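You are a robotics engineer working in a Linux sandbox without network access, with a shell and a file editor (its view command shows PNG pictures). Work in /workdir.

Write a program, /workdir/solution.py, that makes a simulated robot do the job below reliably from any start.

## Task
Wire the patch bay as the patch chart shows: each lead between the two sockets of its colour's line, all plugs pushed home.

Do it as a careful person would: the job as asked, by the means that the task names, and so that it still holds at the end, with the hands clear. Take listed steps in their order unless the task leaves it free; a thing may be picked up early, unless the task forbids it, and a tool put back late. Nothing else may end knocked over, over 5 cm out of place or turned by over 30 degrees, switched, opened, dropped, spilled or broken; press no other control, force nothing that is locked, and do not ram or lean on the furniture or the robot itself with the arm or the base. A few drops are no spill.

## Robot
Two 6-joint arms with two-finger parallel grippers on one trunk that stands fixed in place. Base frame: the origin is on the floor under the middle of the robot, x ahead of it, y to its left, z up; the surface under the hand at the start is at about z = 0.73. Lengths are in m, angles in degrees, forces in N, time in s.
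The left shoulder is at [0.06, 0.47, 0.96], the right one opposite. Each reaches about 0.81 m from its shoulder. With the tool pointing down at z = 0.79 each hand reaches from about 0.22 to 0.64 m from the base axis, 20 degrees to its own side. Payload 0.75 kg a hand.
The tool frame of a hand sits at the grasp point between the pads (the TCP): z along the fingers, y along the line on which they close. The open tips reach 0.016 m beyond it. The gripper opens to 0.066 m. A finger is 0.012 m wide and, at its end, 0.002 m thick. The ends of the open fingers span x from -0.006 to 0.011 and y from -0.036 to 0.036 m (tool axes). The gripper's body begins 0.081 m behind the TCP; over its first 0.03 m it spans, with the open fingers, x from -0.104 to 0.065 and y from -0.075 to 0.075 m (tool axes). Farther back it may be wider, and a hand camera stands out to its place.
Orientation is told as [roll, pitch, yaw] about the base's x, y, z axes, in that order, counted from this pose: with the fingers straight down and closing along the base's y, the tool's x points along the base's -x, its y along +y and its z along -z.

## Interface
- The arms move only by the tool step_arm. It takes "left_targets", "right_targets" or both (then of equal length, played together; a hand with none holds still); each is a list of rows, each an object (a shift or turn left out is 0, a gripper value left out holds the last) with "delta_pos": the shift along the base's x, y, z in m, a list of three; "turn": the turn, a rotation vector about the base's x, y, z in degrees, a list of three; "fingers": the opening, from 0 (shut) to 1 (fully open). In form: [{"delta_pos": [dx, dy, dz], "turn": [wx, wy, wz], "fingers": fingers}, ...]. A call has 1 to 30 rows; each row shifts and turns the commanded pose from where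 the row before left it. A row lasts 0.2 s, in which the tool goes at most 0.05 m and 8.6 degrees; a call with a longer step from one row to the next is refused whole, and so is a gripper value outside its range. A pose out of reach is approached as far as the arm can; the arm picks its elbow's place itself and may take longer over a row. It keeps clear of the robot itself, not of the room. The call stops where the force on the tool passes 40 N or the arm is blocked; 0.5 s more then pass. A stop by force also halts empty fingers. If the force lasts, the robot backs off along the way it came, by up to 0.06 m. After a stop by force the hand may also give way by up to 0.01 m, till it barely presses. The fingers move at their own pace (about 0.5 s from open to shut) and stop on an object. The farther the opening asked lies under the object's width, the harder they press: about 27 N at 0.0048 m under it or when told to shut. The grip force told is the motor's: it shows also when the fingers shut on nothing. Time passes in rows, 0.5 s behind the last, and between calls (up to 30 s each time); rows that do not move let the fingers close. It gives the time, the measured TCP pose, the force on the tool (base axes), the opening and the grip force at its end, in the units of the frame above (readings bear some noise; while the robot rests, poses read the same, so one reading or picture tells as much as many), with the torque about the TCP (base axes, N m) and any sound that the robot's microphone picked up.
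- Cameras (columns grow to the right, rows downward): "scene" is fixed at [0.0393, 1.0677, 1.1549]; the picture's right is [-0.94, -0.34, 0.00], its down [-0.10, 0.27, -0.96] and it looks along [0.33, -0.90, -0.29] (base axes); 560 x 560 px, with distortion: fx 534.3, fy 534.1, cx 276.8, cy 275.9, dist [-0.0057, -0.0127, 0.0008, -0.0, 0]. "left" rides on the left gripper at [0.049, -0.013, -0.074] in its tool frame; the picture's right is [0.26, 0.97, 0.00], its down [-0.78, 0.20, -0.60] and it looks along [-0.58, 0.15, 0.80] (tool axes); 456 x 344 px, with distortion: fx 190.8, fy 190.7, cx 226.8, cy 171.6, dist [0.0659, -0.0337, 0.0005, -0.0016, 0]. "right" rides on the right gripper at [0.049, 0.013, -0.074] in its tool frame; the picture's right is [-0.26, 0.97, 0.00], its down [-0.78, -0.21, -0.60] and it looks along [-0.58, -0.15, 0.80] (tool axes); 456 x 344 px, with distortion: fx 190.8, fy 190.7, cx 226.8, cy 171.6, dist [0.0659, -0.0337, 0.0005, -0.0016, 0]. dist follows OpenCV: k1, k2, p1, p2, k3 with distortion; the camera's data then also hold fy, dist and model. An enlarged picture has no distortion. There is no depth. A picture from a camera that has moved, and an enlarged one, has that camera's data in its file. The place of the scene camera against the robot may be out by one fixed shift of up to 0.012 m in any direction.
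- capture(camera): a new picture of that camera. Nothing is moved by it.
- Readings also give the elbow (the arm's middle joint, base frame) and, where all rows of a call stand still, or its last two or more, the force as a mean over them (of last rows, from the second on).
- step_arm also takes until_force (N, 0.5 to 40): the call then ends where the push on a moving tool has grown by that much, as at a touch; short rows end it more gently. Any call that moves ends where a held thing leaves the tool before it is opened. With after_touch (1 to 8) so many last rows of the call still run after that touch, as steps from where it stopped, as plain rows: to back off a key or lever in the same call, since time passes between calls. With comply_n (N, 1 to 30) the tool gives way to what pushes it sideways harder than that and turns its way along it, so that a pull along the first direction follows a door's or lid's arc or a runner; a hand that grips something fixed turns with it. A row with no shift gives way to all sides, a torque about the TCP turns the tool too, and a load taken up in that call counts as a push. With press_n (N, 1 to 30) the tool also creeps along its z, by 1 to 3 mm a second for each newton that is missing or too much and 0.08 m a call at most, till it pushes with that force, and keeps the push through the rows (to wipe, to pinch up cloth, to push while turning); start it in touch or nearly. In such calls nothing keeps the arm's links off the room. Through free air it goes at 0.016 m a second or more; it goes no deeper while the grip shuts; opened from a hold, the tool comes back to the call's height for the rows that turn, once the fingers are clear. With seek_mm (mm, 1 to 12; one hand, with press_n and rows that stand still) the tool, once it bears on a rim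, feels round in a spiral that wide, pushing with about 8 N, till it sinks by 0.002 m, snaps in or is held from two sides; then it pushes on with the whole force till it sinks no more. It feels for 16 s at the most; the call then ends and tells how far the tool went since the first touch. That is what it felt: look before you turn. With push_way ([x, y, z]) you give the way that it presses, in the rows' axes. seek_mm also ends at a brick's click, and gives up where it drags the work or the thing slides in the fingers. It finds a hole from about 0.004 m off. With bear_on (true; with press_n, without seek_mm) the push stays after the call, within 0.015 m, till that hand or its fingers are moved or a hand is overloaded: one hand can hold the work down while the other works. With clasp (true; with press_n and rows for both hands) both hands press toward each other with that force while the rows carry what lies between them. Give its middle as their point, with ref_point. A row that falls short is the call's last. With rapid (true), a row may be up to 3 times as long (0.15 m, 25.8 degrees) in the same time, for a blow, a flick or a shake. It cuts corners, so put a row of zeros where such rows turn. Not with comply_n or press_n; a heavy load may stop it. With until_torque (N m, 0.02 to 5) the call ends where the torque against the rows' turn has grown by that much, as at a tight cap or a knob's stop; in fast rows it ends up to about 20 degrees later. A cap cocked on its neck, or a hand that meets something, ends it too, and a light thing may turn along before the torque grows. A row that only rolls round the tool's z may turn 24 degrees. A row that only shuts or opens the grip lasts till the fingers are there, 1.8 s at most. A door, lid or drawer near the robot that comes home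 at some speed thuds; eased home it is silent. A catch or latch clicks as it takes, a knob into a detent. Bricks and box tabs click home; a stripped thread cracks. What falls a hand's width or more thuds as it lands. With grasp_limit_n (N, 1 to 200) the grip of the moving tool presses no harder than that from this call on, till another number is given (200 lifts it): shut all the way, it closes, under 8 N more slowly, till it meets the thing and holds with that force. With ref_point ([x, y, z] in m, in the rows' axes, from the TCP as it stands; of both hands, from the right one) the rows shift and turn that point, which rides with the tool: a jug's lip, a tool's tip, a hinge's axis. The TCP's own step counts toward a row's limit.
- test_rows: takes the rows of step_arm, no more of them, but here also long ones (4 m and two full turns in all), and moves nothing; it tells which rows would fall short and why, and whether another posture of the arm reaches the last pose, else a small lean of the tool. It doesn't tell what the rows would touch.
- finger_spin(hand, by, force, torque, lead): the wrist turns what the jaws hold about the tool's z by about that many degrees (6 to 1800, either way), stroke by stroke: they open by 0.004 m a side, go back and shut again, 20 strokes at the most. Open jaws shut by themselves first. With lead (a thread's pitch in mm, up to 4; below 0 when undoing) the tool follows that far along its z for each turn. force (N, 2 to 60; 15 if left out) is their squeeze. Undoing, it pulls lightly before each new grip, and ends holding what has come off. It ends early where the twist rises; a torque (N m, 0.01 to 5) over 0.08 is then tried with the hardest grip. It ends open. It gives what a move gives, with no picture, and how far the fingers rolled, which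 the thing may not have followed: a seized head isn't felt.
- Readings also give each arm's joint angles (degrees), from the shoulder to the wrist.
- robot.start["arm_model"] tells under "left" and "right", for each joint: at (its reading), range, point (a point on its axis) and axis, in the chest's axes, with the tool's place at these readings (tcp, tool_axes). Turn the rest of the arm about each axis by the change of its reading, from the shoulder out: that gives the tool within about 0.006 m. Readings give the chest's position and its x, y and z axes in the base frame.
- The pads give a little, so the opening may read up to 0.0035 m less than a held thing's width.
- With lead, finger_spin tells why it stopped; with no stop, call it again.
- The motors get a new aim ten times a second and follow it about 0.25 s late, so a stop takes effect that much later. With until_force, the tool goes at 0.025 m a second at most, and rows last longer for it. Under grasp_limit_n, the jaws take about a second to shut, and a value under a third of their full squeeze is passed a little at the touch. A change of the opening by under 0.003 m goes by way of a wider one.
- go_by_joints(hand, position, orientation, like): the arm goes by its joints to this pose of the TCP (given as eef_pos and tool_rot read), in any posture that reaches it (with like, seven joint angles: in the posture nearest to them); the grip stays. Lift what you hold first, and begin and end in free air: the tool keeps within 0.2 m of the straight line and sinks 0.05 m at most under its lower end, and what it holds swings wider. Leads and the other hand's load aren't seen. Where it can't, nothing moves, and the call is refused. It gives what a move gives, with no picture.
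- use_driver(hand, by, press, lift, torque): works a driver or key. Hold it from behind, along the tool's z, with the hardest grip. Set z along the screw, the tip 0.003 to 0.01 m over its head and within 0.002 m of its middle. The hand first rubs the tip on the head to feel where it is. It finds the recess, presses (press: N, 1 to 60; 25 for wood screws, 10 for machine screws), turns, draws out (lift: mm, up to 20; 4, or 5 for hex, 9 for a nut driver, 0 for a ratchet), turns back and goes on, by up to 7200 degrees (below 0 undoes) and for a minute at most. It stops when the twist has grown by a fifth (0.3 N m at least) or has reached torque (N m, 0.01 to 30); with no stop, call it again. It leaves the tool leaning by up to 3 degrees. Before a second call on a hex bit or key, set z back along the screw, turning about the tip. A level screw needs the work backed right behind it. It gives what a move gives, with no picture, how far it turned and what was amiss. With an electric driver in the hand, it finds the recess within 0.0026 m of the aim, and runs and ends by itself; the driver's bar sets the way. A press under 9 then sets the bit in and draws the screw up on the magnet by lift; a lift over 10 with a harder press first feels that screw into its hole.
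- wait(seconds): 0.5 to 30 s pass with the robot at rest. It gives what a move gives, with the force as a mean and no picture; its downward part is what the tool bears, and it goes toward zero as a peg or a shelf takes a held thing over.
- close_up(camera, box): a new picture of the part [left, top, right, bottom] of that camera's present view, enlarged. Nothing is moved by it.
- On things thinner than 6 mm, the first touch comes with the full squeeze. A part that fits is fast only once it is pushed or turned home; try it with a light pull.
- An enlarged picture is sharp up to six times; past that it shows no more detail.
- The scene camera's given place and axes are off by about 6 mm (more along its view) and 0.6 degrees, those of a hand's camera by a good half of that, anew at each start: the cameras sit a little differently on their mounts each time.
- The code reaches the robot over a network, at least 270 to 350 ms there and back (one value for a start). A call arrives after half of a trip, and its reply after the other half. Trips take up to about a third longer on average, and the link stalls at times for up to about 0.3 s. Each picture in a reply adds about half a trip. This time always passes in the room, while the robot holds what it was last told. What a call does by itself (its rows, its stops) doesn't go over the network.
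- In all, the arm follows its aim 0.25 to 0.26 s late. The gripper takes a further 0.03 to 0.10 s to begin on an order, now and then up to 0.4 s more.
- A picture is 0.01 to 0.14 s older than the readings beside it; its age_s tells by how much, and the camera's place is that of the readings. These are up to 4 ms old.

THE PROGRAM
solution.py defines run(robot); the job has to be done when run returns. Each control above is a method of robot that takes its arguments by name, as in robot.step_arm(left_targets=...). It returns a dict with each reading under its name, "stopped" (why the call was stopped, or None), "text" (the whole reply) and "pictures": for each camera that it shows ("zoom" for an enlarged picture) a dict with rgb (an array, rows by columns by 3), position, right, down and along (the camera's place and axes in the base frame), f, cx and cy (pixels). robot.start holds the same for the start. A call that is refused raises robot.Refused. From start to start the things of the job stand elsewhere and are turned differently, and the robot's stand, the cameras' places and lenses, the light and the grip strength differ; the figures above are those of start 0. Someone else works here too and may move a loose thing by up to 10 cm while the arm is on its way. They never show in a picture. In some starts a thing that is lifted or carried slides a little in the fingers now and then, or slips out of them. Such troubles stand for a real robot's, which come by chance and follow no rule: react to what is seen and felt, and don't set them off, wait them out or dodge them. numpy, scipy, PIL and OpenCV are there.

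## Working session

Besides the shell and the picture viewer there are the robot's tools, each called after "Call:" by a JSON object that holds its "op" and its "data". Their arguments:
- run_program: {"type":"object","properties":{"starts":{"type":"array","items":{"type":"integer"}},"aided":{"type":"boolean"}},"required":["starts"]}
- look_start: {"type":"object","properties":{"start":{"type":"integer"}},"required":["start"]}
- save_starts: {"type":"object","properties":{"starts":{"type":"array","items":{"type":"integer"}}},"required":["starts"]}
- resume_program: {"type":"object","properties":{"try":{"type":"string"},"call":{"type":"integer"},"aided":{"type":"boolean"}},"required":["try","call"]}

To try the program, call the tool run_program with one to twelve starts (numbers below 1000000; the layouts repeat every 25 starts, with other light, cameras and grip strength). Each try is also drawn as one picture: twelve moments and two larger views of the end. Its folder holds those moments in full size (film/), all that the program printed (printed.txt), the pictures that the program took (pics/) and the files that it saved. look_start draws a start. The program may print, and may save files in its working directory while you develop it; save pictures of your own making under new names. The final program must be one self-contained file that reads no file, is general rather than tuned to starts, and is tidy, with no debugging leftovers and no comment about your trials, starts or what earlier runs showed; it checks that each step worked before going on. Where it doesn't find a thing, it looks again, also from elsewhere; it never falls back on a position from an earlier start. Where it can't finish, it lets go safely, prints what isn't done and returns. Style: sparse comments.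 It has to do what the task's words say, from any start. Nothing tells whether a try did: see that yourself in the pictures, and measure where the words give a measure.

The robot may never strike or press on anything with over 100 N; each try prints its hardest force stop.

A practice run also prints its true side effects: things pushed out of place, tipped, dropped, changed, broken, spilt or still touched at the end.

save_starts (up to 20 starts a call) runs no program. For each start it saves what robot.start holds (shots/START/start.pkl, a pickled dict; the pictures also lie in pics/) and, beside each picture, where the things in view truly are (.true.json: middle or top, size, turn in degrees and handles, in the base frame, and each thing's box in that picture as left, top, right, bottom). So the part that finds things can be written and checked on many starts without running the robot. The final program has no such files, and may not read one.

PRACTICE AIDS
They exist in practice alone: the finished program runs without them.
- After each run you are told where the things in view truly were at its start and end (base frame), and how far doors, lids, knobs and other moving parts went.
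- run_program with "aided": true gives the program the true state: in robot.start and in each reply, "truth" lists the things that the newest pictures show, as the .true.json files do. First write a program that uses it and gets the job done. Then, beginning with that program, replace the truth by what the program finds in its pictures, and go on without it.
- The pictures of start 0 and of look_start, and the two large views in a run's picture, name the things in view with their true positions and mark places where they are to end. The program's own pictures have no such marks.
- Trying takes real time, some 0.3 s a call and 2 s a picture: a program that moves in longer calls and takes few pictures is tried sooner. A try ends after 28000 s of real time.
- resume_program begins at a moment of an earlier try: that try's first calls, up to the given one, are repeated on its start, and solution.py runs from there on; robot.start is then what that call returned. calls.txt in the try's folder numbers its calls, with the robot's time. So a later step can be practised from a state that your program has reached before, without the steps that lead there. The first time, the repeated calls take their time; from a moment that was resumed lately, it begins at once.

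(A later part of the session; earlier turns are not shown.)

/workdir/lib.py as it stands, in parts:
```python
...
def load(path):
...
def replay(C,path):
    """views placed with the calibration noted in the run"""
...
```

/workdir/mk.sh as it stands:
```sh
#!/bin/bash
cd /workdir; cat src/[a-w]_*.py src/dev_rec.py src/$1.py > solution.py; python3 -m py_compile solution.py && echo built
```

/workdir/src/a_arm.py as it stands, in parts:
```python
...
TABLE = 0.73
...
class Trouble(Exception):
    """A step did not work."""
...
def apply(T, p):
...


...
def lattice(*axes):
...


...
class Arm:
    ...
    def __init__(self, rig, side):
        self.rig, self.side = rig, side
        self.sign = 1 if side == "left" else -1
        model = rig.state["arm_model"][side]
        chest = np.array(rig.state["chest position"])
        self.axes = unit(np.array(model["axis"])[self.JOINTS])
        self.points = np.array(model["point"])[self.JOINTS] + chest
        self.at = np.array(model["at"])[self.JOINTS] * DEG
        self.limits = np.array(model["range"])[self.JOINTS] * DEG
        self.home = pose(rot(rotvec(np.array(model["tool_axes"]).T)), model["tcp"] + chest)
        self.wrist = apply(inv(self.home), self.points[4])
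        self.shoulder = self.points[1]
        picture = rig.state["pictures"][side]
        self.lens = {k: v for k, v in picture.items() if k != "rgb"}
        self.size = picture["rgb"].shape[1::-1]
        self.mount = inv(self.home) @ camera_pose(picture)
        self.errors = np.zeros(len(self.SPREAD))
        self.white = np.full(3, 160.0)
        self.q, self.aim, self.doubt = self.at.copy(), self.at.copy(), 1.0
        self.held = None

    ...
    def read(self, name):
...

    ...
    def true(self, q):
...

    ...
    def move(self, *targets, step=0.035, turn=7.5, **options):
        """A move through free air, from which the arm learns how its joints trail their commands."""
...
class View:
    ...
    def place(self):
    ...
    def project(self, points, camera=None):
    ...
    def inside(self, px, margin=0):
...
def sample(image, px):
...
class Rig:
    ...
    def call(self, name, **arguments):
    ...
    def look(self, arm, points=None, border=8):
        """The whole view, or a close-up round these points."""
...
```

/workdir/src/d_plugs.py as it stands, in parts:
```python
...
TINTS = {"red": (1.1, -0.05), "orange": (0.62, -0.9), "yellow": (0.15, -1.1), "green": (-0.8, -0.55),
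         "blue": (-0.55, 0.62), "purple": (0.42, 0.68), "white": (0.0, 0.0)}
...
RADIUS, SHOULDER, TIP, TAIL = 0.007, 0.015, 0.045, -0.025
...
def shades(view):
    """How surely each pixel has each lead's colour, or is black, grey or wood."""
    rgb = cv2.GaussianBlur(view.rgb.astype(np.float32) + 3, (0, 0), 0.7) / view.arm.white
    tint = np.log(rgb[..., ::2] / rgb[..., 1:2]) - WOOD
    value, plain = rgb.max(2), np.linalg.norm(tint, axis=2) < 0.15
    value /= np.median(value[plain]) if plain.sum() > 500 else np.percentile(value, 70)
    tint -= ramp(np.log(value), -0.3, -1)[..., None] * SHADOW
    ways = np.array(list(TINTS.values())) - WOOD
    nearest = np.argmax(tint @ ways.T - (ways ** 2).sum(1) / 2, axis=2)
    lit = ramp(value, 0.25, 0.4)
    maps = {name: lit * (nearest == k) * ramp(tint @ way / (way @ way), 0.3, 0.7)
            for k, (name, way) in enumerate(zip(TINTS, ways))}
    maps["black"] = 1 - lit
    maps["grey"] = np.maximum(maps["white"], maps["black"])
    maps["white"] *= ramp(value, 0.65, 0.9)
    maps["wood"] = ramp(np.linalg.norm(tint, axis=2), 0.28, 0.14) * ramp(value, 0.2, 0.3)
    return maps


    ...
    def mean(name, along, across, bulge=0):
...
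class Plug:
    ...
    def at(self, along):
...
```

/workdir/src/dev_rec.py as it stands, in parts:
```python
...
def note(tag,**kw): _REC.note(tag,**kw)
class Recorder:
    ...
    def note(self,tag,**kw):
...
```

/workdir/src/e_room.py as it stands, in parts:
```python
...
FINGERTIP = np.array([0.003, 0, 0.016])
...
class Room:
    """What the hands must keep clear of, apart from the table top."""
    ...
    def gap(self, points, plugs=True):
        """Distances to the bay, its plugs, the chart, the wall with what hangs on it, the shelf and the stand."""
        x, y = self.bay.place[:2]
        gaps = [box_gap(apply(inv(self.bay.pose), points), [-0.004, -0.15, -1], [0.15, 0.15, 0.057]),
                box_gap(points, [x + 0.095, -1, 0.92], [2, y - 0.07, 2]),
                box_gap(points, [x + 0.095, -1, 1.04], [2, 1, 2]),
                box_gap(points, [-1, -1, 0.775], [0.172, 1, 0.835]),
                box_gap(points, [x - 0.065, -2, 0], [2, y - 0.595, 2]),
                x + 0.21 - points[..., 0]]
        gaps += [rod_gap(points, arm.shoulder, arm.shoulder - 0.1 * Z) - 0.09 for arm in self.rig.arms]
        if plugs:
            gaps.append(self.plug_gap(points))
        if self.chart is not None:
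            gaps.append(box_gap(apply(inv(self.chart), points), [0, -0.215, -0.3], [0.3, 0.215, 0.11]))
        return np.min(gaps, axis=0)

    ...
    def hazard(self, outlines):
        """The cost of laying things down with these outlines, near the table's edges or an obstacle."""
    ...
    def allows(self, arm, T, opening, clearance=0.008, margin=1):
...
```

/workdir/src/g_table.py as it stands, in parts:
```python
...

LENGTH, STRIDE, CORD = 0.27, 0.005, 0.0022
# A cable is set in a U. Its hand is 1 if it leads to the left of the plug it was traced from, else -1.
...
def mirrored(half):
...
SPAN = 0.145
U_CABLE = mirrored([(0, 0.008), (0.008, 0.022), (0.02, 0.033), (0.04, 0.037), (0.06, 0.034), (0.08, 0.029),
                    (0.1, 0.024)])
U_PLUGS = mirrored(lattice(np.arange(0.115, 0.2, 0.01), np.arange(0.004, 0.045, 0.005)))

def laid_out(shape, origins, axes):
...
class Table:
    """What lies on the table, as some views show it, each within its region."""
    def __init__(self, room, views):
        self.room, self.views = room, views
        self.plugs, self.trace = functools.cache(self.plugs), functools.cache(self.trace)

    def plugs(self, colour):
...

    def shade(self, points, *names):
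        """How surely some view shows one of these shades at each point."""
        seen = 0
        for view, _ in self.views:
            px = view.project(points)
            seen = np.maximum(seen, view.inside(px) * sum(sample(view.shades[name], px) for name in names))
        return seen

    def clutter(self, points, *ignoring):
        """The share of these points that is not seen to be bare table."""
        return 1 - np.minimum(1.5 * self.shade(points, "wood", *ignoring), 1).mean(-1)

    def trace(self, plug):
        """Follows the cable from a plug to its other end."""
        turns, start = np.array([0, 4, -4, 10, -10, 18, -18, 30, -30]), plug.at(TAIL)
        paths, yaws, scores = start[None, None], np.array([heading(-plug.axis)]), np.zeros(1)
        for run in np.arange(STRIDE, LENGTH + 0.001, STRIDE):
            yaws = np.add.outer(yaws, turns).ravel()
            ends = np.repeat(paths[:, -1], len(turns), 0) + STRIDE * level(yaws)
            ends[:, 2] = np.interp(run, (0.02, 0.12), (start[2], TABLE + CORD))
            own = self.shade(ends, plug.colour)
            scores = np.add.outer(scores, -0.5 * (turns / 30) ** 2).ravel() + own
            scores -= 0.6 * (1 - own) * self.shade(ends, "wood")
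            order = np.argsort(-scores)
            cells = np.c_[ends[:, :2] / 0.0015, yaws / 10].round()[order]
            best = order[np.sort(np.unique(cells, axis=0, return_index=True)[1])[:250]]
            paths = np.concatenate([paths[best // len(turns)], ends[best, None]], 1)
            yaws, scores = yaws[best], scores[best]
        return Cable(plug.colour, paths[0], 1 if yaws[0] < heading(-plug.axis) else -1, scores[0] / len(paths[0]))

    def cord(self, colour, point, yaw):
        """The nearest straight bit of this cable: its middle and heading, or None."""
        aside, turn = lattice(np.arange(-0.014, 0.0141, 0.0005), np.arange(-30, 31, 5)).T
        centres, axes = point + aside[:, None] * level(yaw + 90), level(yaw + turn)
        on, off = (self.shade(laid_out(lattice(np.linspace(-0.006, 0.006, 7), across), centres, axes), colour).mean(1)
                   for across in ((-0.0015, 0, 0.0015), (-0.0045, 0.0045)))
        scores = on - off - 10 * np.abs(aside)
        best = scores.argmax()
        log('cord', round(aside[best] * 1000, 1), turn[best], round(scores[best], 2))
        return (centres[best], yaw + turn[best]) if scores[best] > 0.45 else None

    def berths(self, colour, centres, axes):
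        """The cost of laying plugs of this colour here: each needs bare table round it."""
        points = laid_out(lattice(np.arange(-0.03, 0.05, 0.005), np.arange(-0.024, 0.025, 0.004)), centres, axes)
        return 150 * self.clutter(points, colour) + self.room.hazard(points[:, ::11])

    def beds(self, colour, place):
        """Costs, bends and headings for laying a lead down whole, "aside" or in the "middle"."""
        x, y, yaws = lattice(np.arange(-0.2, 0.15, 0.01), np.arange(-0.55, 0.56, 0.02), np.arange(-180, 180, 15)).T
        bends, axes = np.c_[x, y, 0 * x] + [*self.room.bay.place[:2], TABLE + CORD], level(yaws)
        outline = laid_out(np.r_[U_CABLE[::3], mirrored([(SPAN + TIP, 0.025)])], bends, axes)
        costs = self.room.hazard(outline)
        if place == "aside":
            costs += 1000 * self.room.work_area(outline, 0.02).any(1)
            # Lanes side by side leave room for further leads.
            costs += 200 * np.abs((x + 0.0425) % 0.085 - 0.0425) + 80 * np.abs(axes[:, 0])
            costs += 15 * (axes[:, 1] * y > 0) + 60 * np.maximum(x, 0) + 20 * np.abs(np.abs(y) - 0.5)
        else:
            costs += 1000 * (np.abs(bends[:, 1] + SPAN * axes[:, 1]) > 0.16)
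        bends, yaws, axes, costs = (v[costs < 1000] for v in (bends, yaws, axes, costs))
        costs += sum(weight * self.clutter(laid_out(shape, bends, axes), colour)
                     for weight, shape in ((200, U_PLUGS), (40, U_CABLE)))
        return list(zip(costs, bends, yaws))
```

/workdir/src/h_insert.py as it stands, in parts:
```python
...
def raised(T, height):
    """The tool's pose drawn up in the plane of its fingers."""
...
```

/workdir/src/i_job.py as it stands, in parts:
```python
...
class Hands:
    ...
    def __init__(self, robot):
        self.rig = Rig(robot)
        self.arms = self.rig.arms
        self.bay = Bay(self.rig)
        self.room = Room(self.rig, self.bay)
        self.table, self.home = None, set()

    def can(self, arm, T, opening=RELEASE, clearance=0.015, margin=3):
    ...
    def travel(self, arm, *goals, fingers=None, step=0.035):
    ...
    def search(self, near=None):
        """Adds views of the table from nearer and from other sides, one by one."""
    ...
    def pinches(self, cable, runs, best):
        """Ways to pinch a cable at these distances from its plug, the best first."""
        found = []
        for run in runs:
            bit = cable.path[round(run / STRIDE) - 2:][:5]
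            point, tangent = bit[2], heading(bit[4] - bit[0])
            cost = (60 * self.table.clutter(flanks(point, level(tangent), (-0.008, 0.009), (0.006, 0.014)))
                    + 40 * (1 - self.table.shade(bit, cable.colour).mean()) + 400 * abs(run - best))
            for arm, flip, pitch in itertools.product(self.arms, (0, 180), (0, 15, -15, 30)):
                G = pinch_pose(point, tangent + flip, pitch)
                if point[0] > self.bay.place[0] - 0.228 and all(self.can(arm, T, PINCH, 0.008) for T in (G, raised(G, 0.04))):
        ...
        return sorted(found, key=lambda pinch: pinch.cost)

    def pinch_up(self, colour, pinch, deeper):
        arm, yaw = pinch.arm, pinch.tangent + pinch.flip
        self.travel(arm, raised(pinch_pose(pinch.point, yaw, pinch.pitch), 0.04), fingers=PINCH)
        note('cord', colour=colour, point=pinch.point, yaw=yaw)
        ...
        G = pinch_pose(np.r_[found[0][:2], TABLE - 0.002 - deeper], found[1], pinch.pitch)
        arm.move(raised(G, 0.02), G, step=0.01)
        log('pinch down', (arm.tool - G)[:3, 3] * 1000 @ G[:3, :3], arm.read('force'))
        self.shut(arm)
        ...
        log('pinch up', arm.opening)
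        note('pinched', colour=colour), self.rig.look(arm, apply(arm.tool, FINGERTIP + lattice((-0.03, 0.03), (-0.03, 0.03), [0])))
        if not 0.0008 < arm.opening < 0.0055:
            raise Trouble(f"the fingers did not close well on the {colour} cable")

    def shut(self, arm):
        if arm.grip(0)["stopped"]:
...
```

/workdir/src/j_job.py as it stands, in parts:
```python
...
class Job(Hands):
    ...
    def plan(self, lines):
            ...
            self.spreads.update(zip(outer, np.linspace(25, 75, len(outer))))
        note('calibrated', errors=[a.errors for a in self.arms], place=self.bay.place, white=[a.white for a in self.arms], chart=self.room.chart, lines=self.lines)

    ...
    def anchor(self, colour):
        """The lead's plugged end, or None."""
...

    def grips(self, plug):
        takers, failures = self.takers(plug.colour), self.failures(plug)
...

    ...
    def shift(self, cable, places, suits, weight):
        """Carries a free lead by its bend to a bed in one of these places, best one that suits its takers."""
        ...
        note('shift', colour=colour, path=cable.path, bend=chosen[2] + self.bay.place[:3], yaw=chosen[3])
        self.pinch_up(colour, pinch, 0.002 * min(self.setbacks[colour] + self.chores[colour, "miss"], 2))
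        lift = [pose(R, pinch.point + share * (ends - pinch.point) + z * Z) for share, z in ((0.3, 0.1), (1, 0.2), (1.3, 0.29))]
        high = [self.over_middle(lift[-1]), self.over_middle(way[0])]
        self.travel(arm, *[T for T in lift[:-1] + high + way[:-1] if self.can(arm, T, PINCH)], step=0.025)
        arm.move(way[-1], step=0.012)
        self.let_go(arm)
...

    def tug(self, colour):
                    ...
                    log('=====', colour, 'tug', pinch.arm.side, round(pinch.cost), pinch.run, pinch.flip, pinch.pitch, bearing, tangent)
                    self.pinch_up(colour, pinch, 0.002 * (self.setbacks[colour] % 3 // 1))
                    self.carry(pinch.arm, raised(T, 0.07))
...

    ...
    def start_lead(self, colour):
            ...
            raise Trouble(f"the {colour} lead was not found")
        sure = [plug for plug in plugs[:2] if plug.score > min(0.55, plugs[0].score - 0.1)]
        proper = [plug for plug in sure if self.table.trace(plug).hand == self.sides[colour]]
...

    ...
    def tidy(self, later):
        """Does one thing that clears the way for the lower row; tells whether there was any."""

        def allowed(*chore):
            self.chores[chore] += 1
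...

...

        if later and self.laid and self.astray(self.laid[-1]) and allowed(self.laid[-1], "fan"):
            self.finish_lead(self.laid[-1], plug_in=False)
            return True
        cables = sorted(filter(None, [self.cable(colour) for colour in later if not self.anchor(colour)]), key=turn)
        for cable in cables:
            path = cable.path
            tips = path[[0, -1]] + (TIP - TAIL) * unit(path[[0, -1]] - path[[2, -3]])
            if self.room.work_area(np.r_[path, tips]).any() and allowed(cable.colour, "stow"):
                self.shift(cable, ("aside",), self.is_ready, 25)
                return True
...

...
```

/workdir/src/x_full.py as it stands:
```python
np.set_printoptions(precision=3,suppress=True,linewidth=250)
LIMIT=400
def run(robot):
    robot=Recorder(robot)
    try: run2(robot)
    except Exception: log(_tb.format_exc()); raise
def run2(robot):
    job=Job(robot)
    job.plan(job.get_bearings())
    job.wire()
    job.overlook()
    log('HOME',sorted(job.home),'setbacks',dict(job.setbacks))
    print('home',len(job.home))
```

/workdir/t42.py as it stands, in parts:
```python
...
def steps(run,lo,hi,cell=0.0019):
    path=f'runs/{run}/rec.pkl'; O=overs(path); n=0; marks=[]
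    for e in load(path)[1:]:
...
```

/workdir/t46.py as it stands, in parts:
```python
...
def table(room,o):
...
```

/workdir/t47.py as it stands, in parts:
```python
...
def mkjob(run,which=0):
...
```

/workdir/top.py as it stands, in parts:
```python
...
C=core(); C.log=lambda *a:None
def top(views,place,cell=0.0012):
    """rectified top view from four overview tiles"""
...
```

```bash
cd /workdir && python3 - <<'E'
import re
def sub(f,a,b,n=1):
    s=open(f).read(); assert s.count(a)>=1,(f,a); s=s.replace(a,b) if n==0 else s.replace(a,b,n); open(f,'w').write(s)
sub('src/a_arm.py','self.white = np.full(3, 160.0)','self.white, self.levels = np.full(3, 160.0), []')
sub('src/d_plugs.py','''    value /= np.median(value[plain]) if plain.sum() > 500 else np.percentile(value, 70)
''','''    levels = view.arm.levels
    levels.append(np.median(value[plain]) if plain.sum() > 500 else np.percentile(value, 70))
    value /= max(levels[-1], 0.9 * np.median(levels))
''')
sub('src/e_room.py','[0, -0.215, -0.3], [0.3, 0.215, 0.11]','[-0.006, -0.215, -0.3], [0.3, 0.215, 0.11]')
g='src/g_table.py'
sub(g,'U_PLUGS = mirrored(lattice(np.arange(0.115, 0.2, 0.01), np.arange(0.004, 0.045, 0.005)))','U_PLUGS = mirrored(lattice(np.arange(0.115, 0.2, 0.01), np.arange(0.005, 0.05, 0.01)))')
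sub(g,'''        self.plugs, self.trace = functools.cache(self.plugs), functools.cache(self.trace)
''','''        self.plugs, self.trace, self.chart = map(functools.cache, (self.plugs, self.trace, self.chart))
''')
s=open(g).read()
a=s.index('    def shade(self'); b=s.index('    def clutter(self')
s=s[:a]+'''    def shades(self, points, *names):
        """How surely each view shows one of these shades at each point."""
        spots = [(view, view.project(points)) for view, _ in self.views]
        return np.array([view.inside(px) * sum(sample(view.shades[name], px) for name in names) for view, px in spots])

    def shade(self, points, *names):
        return self.shades(points, *names).max(0)

'''+s[b:]
a=s.index('    def trace(self')
s=s[:a]+'''    def chart(self, colour):
        """A map of where anything but this lead lies on or over the table."""
        grid = np.dstack(np.broadcast_arrays(*np.meshgrid(*(np.arange(n) for n in (260, 640))), 0)) * CELL + self.corner
        taken = 1 - np.minimum(1.5 * self.shade(grid, "wood", colour), 1)
        for (_, region), others in zip(self.views, self.shades(grid, *set(TINTS) - {colour})):
            taken = np.maximum(taken, others * ((grid > region.min(0)) & (grid < region.max(0)))[..., :2].all(2))
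        return cv2.GaussianBlur(taken.astype(np.float32), (0, 0), 0.003 / CELL)

    @property
    def corner(self):
        return np.r_[self.room.bay.place[:2] - [0.28, 0.64], TABLE + CORD]

    def crowding(self, colour, points):
        """The share of these points that other things take up."""
        cells = (points - self.corner)[..., :2] / CELL
        return np.concatenate([sample(self.chart(colour), part) for part in np.array_split(cells, 4)]).mean(-1)

'''+s[a:]
a=s.index('    def cord(self')
s=s[:a]+'''    def outline(self, cable):
        """Points along a lead's cable and the bodies of its plugs, close together."""
        ends = [plug.at(np.arange(TAIL, SHOULDER, 0.001)) for plug in self.plugs(cable.colour)[:2]]
        return np.concatenate([*np.linspace(cable.path[:-1], cable.path[1:], 5, endpoint=False), *ends])

    def lies_on(self, upper, lower):
        """Whether the first of these leads is the one that shows where they cross."""
        own, other = self.outline(lower), self.outline(upper)
        crossings = own[np.linalg.norm(own[:, None, :2] - other[:, :2], axis=2).min(1) < 0.002]
        if not len(crossings):
            return False
        return (self.shades(crossings, upper.colour) - self.shades(crossings, lower.colour)).sum() > 0.5

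'''+s[a:]
s=s.replace('LENGTH, STRIDE, CORD = 0.27, 0.005, 0.0022','LENGTH, STRIDE, CORD, CELL = 0.27, 0.005, 0.0022, 0.002')
s=s.replace('return 150 * self.clutter(points, colour) + self.room.hazard(points[:, ::11])','return 150 * self.crowding(colour, points) + self.room.hazard(points[:, ::11])')
s=s.replace('''            costs += 200 * np.abs((x + 0.0425) % 0.085 - 0.0425) + 80 * np.abs(axes[:, 0])''','''            costs += 200 * np.abs((x + 0.205) % 0.09 - 0.045) + 80 * np.abs(axes[:, 0])''')
s=s.replace('''            costs += 1000 * (np.abs(bends[:, 1] + SPAN * axes[:, 1]) > 0.16)
''','''            costs += 1000 * (np.abs(bends[:, 1] + SPAN * axes[:, 1]) > 0.16)
            costs += 400 * np.maximum(-0.13 - x - SPAN * axes[:, 0], 0)
''')
s=s.replace('''        costs += sum(weight * self.clutter(laid_out(shape, bends, axes), colour)
                     for weight, shape in ((200, U_PLUGS), (40, U_CABLE)))''','''        costs += sum(weight * self.crowding(colour, laid_out(shape, bends, axes))
                     for weight, shape in ((300, U_PLUGS), (150, U_CABLE)))''')
s=s.replace('''U_CABLE = mirrored([(0, 0.008), (0.008, 0.022), (0.02, 0.033), (0.04, 0.037), (0.06, 0.034), (0.08, 0.029),
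                    (0.1, 0.024)])''','''U_CABLE = mirrored([(0, 0.004), (0.002, 0.013), (0.008, 0.022), (0.014, 0.029),
                    *lattice(np.arange(0.02, 0.11, 0.01), [0.036])])''')
s=s.replace('np.r_[U_CABLE[::3], mirrored([(SPAN + TIP, 0.025)])]','mirrored([(0, 0.01), (0.03, 0.037), (SPAN + TIP, 0.033)])')
open(g,'w').write(s)
i='src/i_job.py'
sub(i,'self.table, self.home = None, set()','self.table, self.home, self.misses = None, set(), []')
sub(i,'''+ 400 * abs(run - best))''','''+ 800 * abs(run - best)
                    + 25 * sum(np.linalg.norm(point - miss) < 0.008 for miss in self.misses))''')
sub(i,'def pinch_up(self, colour, pinch, deeper):\n        arm, yaw = pinch.arm, pinch.tangent + pinch.flip\n','''def pinch_up(self, colour, pinch):
        arm, yaw = pinch.arm, pinch.tangent + pinch.flip
        deeper = 0.002 * min(sum(np.linalg.norm(pinch.point - miss) < 0.04 for miss in self.misses), 2)
        self.misses.append(pinch.point)
''')
sub(i,'''        arm.move(raised(G, 0.02), G, step=0.01)
        log('pinch down\'''','''        if not self.room.allows(arm, G, PINCH, 0.004, 0):
            raise Trouble(f"the {colour} cable cannot be pinched there")
        arm.move(raised(G, 0.02), G, step=0.01)
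        log('pinch down\'''')
sub(i,'''        note('pinched', colour=colour), self.rig.look(arm, apply(arm.tool, FINGERTIP + lattice((-0.03, 0.03), (-0.03, 0.03), [0])))
''','')
sub(i,'''close well on the {colour} cable")
''','''close well on the {colour} cable")
        self.misses.pop()
''')
j='src/j_job.py'
sub(j,'self.pinch_up(colour, pinch, 0.002 * min(self.setbacks[colour] + self.chores[colour, "miss"], 2))','self.pinch_up(colour, pinch)')
sub(j,'self.pinch_up(colour, pinch, 0.002 * (self.setbacks[colour] % 3 // 1))','self.pinch_up(colour, pinch)')
sub(j,'''        self.travel(arm, *[T for T in lift[:-1] + high + way[:-1] if self.can(arm, T, PINCH)], step=0.025)
''','''        self.travel(arm, *[T for T in lift[:-1] + high + way[:1] if self.can(arm, T, PINCH)], step=0.025)
        self.rig.call("wait", seconds=1.5)
        self.travel(arm, *[T for T in way[1:-1] if self.can(arm, T, PINCH)], step=0.025)
''')
sub(j,'''    def grips(self, plug):''','''    def topmost(self, cable):
        """The free lead that has to be lifted before this one; itself if none lies on it."""
        others = [self.cable(colour) for colour in self.order if colour != cable.colour and not self.anchor(colour)]
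        for other in filter(None, others * 2):
            if other is not cable and self.table.lies_on(other, cable):
                log('covered', cable.colour, 'by', other.colour)
                cable = other
        return cable

    def allowed(self, *chore):
        """Counts a chore, which is given up after some tries."""
        self.chores[chore] += 1
        return self.chores[chore] <= 3

    def grips(self, plug):''')
s=open(j).read()
a=s.index('        def allowed(*chore):'); b=s.index('        if later and self.laid and self.astray')
s=s[:a].rstrip('\n')+'\n'+s[b:]
s=s.replace(' and allowed(',' and self.allowed(')
s=s.replace('''        cables = sorted(filter(None, [self.cable(colour) for colour in later if not self.anchor(colour)]), key=turn)
        for cable in cables:
''','''        cables = list(filter(None, [self.cable(colour) for colour in later if not self.anchor(colour)]))
        for cable in sorted(cables, key=lambda cable: -np.abs(cable.path[:, 1] - self.bay.place[1]).max()):
''')
s=s.replace('self.shift(cable, ("aside",), self.is_ready, 25)','self.shift(self.topmost(cable), ("aside",), self.is_ready, 25)')
s=s.replace('''            if across and self.allowed(cable.colour, "pass"):
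''','''            if across and self.topmost(cable) is cable and self.allowed(cable.colour, "pass"):
''')
s=s.replace('''        sure = [plug for plug in plugs[:2]''','''        top = self.topmost(self.cable(colour))
        if top.colour != colour and self.allowed(colour, "uncover"):
            return self.shift(top, ("aside",), self.is_ready, 25)
        sure = [plug for plug in plugs[:2]''')
open(j,'w').write(s)
sub('src/x_full.py','LIMIT=400','LIMIT=1900')
E
sed -i 's/\bself\.chart, /self.chart, /' src/g_table.py
sed -i 's/self.plugs, self.trace, self.chart = map(functools.cache, (self.plugs, self.trace, self.chart))/self.plugs, self.trace, self.taken = map(functools.cache, (self.plugs, self.trace, self.taken))/; s/def chart(self, colour)/def taken(self, colour)/; s/self.chart(colour)/self.taken(colour)/' src/g_table.py
cat > t53.py <<'E'
from t47 import *
for run in sys.argv[1:]:
    path=f'runs/{run}/rec.pkl'
    rig,bay,V=replay(C,path); N=[e for e in load(path) if e[0]=='note' and e[1]=='calibrated'][0][2]
    O=[v for v in V if v.tag=='over']; O=[O[i:i+4] for i in range(0,len(O)-3,4)]
    for k,o in enumerate(O[:8]):
        room=C.Room(rig,bay); room.chart=N['chart']; room.filled=dict(o[0].kw['filled'])
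        regs=[C.lattice((-0.26,0.17),np.multiply(ys,s),[0])+[*bay.place[:2],C.TABLE] for s in (1,-1) for ys in ((-0.06,0.29),(0.21,0.58))]
        T=C.Table(room,list(zip(o,regs))); t=time.time()
        cab={c:max(map(T.trace,T.plugs(c)[:2]),key=lambda c:c.score,default=None) for c in C.TINTS if c not in room.filled.values()}
        t1=time.time()
        print(run,k,o[-1].n,[f'{a}>{b}' for a in cab for b in cab if a!=b and cab[a] and cab[b] and T.lies_on(cab[a],cab[b])],' '.join(f'{c[0]}{cab[c].score*100:.0f}' if cab[c] else c[0]+'-' for c in cab),round(t1-t,1),round(time.time()-t1,1))
E
python3 t53.py 012_start9 012_start13; python3 t42.py 012_start9:0-6 012_start13:0-6
```

```text
012_start9 0 48 [] r96 o96 y96 g95 b96 p95 w96 10.9 0.5
012_start9 1 65 [] r96 o96 y96 g94 b96 p94 w96 10.2 0.3
012_start9 2 82 [] r95 o96 y96 g94 b96 p96 w96 10.3 0.3
012_start9 3 99 ['yellow>blue', 'yellow>purple'] r95 o96 y96 g94 b90 p85 w96 9.5 0.3
012_start9 4 118 ['yellow>blue', 'yellow>purple', 'white>purple'] r95 o96 y96 g86 b90 p81 w95 9.4 0.4
012_start9 5 135 ['white>purple'] r94 o96 y96 g88 b89 p89 w94 8.0 0.2
012_start9 6 152 ['yellow>green', 'white>purple'] r95 o96 y96 g91 b91 p89 w95 5.9 0.4
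012_start9 7 160 ['yellow>green', 'white>purple'] r95 o96 y96 g79 b92 p90 w94 8.9 0.3
012_start13 0 52 [] r94 o96 y96 g93 b96 p96 w96 10.4 0.4
012_start13 1 69 [] r94 o95 y96 g94 b96 p96 w96 11.3 0.3
012_start13 2 83 ['orange>red'] r89 o96 y96 g94 b96 p96 w96 10.0 0.3
012_start13 3 100 ['orange>red'] r88 o90 y96 g94 b96 p96 w95 9.0 0.3
012_start13 4 117 ['orange>red'] r89 o90 y96 g94 b96 p96 w95 8.6 0.3
012_start13 5 134 [] r96 o86 y96 g94 b96 p96 w94 6.5 0.2
012_start13 6 148 [] r96 o88 y96 g94 b96 p96 w95 7.2 0.2
012_start13 7 167 [] r96 o97 y96 g93 b96 p96 w95 5.9 0.3
```

View /workdir/v/a.png

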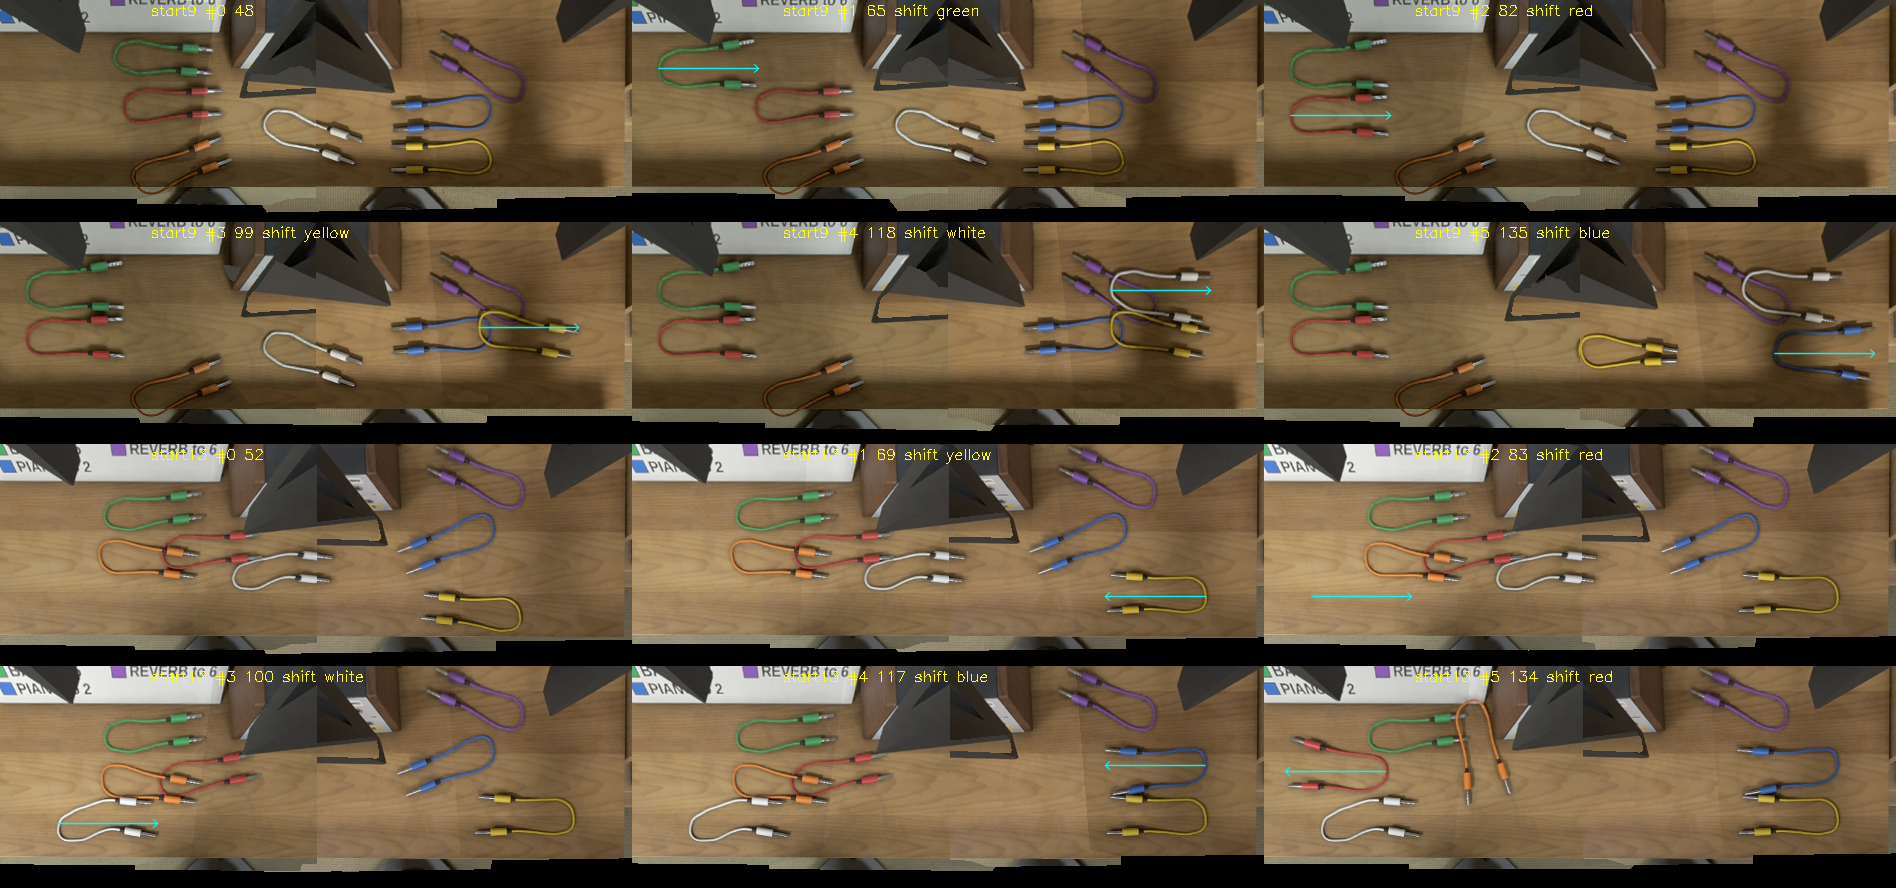

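```bash
cd /workdir && python3 - <<'E'
g='src/g_table.py'; s=open(g).read()
a=s.index('    def outline(self, cable)'); b=s.index('    def cord(self')
s=s[:a]+'''    def outline(self, cable, first, last):
        """Points along a lead's cable and a part of its plugs, close together."""
        ends = [plug.at(np.arange(first, last, 0.001)) for plug in self.plugs(cable.colour)[:2]]
        return np.concatenate([*np.linspace(cable.path[2:-3], cable.path[3:-2], 5, endpoint=False), *ends])

    def lies_on(self, upper, lower):
        """Whether the first of these leads hides the second where they cross."""
        points = self.outline(lower, -0.012, 0.012)
        gaps = np.linalg.norm(points[:, None, :2] - self.outline(upper, TAIL, TIP)[:, :2], axis=2).min(1)
        if gaps.min() > 0.002:
            return False
        seen = self.shades(points[gaps < 0.015], lower.colour)
        return (seen[seen.sum(1).argmax(), gaps[gaps < 0.015] < 0.004] < 0.3).sum() >= 3

'''+s[b:]
open(g,'w').write(s)
E
python3 t53.py 012_start9 012_start13 012_start0 012_start2; cat > t54.py <<'E'
from t47 import *
import cProfile,pstats
job=mkjob('012_start9'); job.pinch_up=stop; job.pick=stop; job.search=lambda near=None:[]
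C.log=lambda *a:print('     ',*a)
def f():
    try: job.tidy(job.order[1:])
    except Stop: pass
cProfile.run('f()','/tmp/p'); pstats.Stats('/tmp/p').sort_stats('cumtime').print_stats(28)
E
python3 t54.py | cut -c1-150
```

```text
012_start9 0 48 [] r96 o96 y96 g95 b96 p95 w96 7.6 0.4
012_start9 1 65 [] r96 o96 y96 g94 b96 p94 w96 8.8 0.3
012_start9 2 82 [] r95 o96 y96 g94 b96 p96 w96 9.9 0.3
012_start9 3 99 ['yellow>blue', 'yellow>purple'] r95 o96 y96 g94 b90 p85 w96 8.1 0.3
012_start9 4 118 ['yellow>blue', 'yellow>purple', 'white>purple'] r95 o96 y96 g86 b90 p81 w95 10.8 0.4
012_start9 5 135 ['white>purple'] r94 o96 y96 g88 b89 p89 w94 11.4 0.4
012_start9 6 152 ['yellow>green', 'white>purple'] r95 o96 y96 g91 b91 p89 w95 11.0 0.4
012_start9 7 160 ['yellow>green', 'white>purple'] r95 o96 y96 g79 b92 p90 w94 11.1 0.4
012_start13 0 52 ['orange>red'] r94 o96 y96 g93 b96 p96 w96 11.8 0.4
012_start13 1 69 ['orange>red'] r94 o95 y96 g94 b96 p96 w96 10.9 0.4
012_start13 2 83 ['orange>red'] r89 o96 y96 g94 b96 p96 w96 10.7 0.4
012_start13 3 100 [] r88 o90 y96 g94 b96 p96 w95 10.4 0.4
012_start13 4 117 ['orange>red'] r89 o90 y96 g94 b96 p96 w95 10.6 0.4
012_start13 5 134 [] r96 o86 y96 g94 b96 p96 w94 12.4 0.4
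012_start13 6 148 [] r96 o88 y96 g94 b96 p96 w95 11.2 0.3
012_start13 7 167 [] r96 o97 y96 g93 b96 p96 w95 11.5 0.4
012_start0 0 48 ['red>green'] r96 o96 y96 g92 b96 p96 w96 12.7 0.4
012_start0 1 65 ['red>green'] r96 o96 y96 g92 b96 p96 w52 12.5 0.3
012_start0 2 82 ['red>green'] r96 o96 y96 g91 b96 p96 w96 11.8 0.4
012_start0 3 99 [] r96 o96 y96 g94 b96 p96 w96 11.7 0.4
012_start0 4 116 [] r96 o96 y96 g94 b96 p96 w96 11.5 0.4
012_start0 5 135 ['white>red'] r93 o96 y96 g94 b96 p96 w96 11.9 0.4
012_start0 6 154 ['white>red'] r92 o96 y96 g93 b96 p96 w96 11.3 0.4
012_start0 7 191 ['white>red'] r92 y96 g94 b96 p96 w96 11.1 0.3
012_start2 0 43 ['orange>white'] r96 o88 y96 g94 b95 p96 w93 13.3 0.3
012_start2 1 60 [] r96 o96 y96 g94 b88 p96 w93 11.6 0.4
012_start2 2 77 ['orange>white'] r96 o96 y96 g94 b88 p96 w93 12.4 0.4
012_start2 3 94 [] r96 o87 y96 g94 b96 p96 w95 11.7 0.4
012_start2 4 111 [] r94 o64 y96 g94 b96 p96 w95 11.5 0.3
012_start2 5 128 [] r95 o61 y96 g94 b96 p96 w95 11.2 0.3
012_start2 6 145 [] r94 o96 y97 g94 b96 p96 w94 10.3 0.3
012_start2 7 186 [] r94 y96 g94 b96 p96 w95 8.8 0.2
      ===== green shift ('aside',) left 8 180 0 (np.float64(4.554826736450224), 0, array([-0.15 ,  0.55 , -0.054]), np.float64(-90.0))
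Tue Dec 22 00:50:52 2026    /tmp/p

         1340989 function calls (1340921 primitive calls) in 18.670 seconds

   Ordered by: cumulative time
   List reduced from 358 to 28 due to restriction <28>

   ncalls  tottime  percall  cumtime  percall filename:lineno(function)
        1    0.000    0.000   18.671   18.671 {built-in method builtins.exec}
        1    0.000    0.000   18.670   18.670 <string>:1(<module>)
        1    0.002    0.002   18.670   18.670 /workdir/t54.py:5(f)
        1    0.000    0.000   18.669   18.669 /workdir/src/j_job.py:285(tidy)
       12    0.000    0.000   16.027    1.336 /workdir/src/j_job.py:78(cable)
       65    0.001    0.000    9.274    0.143 {built-in method builtins.max}
       14    0.587    0.042    9.273    0.662 /workdir/src/g_table.py:78(trace)
        7    0.001    0.000    6.753    0.965 /workdir/src/g_table.py:41(plugs)
       28    0.042    0.001    6.751    0.241 /workdir/src/d_plugs.py:93(find_plugs)
      805    0.014    0.000    5.453    0.007 /workdir/src/d_plugs.py:101(score)
      805    0.149    0.000    5.243    0.007 /workdir/src/d_plugs.py:53(plug_score)
       92    0.032    0.000    4.909    0.053 /workdir/src/d_plugs.py:39(climb)
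     8050    1.099    0.000    4.682    0.001 /workdir/src/d_plugs.py:60(mean)
     1528    0.144    0.000    4.188    0.003 /workdir/src/g_table.py:49(shades)
     1527    0.031    0.000    3.961    0.003 /workdir/src/g_table.py:54(shade)
    14190    0.082    0.000    3.591    0.000 /workdir/src/a_arm.py:300(project)
     1512    3.499    0.002    3.499    0.002 {method 'argsort' of 'numpy.ndarray' objects}
        1    0.006    0.006    2.529    2.529 /workdir/src/j_job.py:127(shift)
6128/6119    0.135    0.000    2.373    0.000 {built-in method builtins.sum}
        1    0.000    0.000    2.258    2.258 /workdir/src/j_job.py:81(topmost)
    14190    1.007    0.000    1.621    0.000 /workdir/src/a_arm.py:315(pixels)
    14222    0.168    0.000    1.539    0.000 /workdir/src/a_arm.py:326(sample)
        2    0.000    0.000    1.536    0.768 /workdir/src/j_job.py:130(<genexpr>)
        1    0.011    0.011    1.536    1.536 /workdir/src/g_table.py:126(beds)
    23985    1.305    0.000    1.305    0.000 {method 'reduce' of 'numpy.ufunc' objects}
    15362    1.224    0.000    1.233    0.000 /workdir/src/a_arm.py:46(apply)
```

```bash
cd /workdir && python3 - <<'E'
g='src/g_table.py'; s=open(g).read()
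s=s.replace('''            cells = np.c_[ends[:, :2] / 0.0015, yaws / 10].round()[order]
            best = order[np.sort(np.unique(cells, axis=0, return_index=True)[1])[:250]]''','''            cells = np.c_[ends[:, :2] / 0.0015, yaws / 10].round()[order] @ [1e8, 1e4, 1]
            best = order[np.sort(np.unique(cells, return_index=True)[1])[:250]]''')
open(g,'w').write(s)
import json,glob
for k in range(25):
    f=glob.glob(f'shots/{k}/pics/*scene*.true.json')
    if not f: print(k,'-'); continue
    d=json.load(open(f[0])); T=d if isinstance(d,list) else d.get('things',d)
    b=[t for t in T if 'bay' in t.get('name','')]
    print(k,[(t['name'],t.get('middle') or t.get('top'),t.get('turn')) for t in b][:1])
E
./mk.sh x_full; cp solution.py old/sol_014.py
```

```text
0 []
1 []
2 []
3 []
4 []
5 []
6 []
7 []
8 []
9 []
10 []
11 []
12 []
13 []
14 []
15 []
16 []
17 []
18 []
19 []
20 []
21 []
22 []
23 []
24 []
built
```

```bash
cd /workdir && cat shots/3/pics/*scene*.true.json | head -c 700; echo; python3 - <<'E'
import json,glob
for k in range(25):
    d=json.load(open(glob.glob(f'shots/{k}/pics/*scene*.true.json')[0]))
    T=d if isinstance(d,list) else next(v for v in d.values() if isinstance(v,list))
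    b=[t for t in T if 'bay' in json.dumps(t)[:80] or 'panel' in json.dumps(t)[:80]]
    print(k,json.dumps(b[0])[:140] if b else None)
E
```

```text
{"time_s": 0.0, "things": [{"name": "red patch lead", "centre": [0.353, 0.287, 0.733], "corners": [[0.32, 0.225, 0.737], [0.363, 0.219, 0.737], [0.376, 0.333, 0.732], [0.338, 0.334, 0.732]], "top_z": 0.737, "box": [217, 299, 262, 321]}, {"name": "red patch plug", "centre": [0.359, 0.187, 0.737], "size": [0.014, 0.014, 0.07], "yaw": 173.0, "tilt": 90, "foot_top_z": [0.73, 0.744], "box": [261, 314, 283, 329]}, {"name": "red patch plug", "centre": [0.315, 0.192, 0.737], "size": [0.014, 0.014, 0.07], "yaw": 173.0, "tilt": 90, "foot_top_z": [0.73, 0.744], "box": [243, 320, 265, 334]}, {"name": "yellow patch lead", "centre": [0.302, -0.232, 0.734], "corners": [[0.269, -0.169, 0.737], [0.289, -0.28
0 None
1 None
2 None
3 None
4 None
5 None
6 None
7 None
8 None
9 None
10 None
11 None
12 None
13 None
14 None
15 None
16 None
17 None
18 None
19 None
20 None
21 None
22 None
23 None
24 None
```

```bash
cd /workdir && python3 - <<'E'
import pickle,glob,re
from lib import load
seen={}
for d in sorted(glob.glob('runs/*/rec.pkl'),reverse=True):
    k=int(re.search(r'start(\d+)',d)[1])
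    if k in seen: continue
    with open(d,'rb') as f:
        for _ in range(200):
            try: e=pickle.load(f)
            except Exception: break
            if e[0]=='note' and e[1]=='calibrated': seen[k]=e[2]['place']; break
for k in sorted(seen): print(k,seen[k].round(3))
E
```

```text
0 [0.454 0.068 0.786 0.002]
2 [ 0.492 -0.092  0.786  0.015]
4 [ 0.494  0.065  0.786 -0.032]
9 [ 0.483 -0.048  0.787 -0.008]
13 [0.488 0.005 0.786 0.046]
20 [ 0.475  0.013  0.786 -0.058]
```

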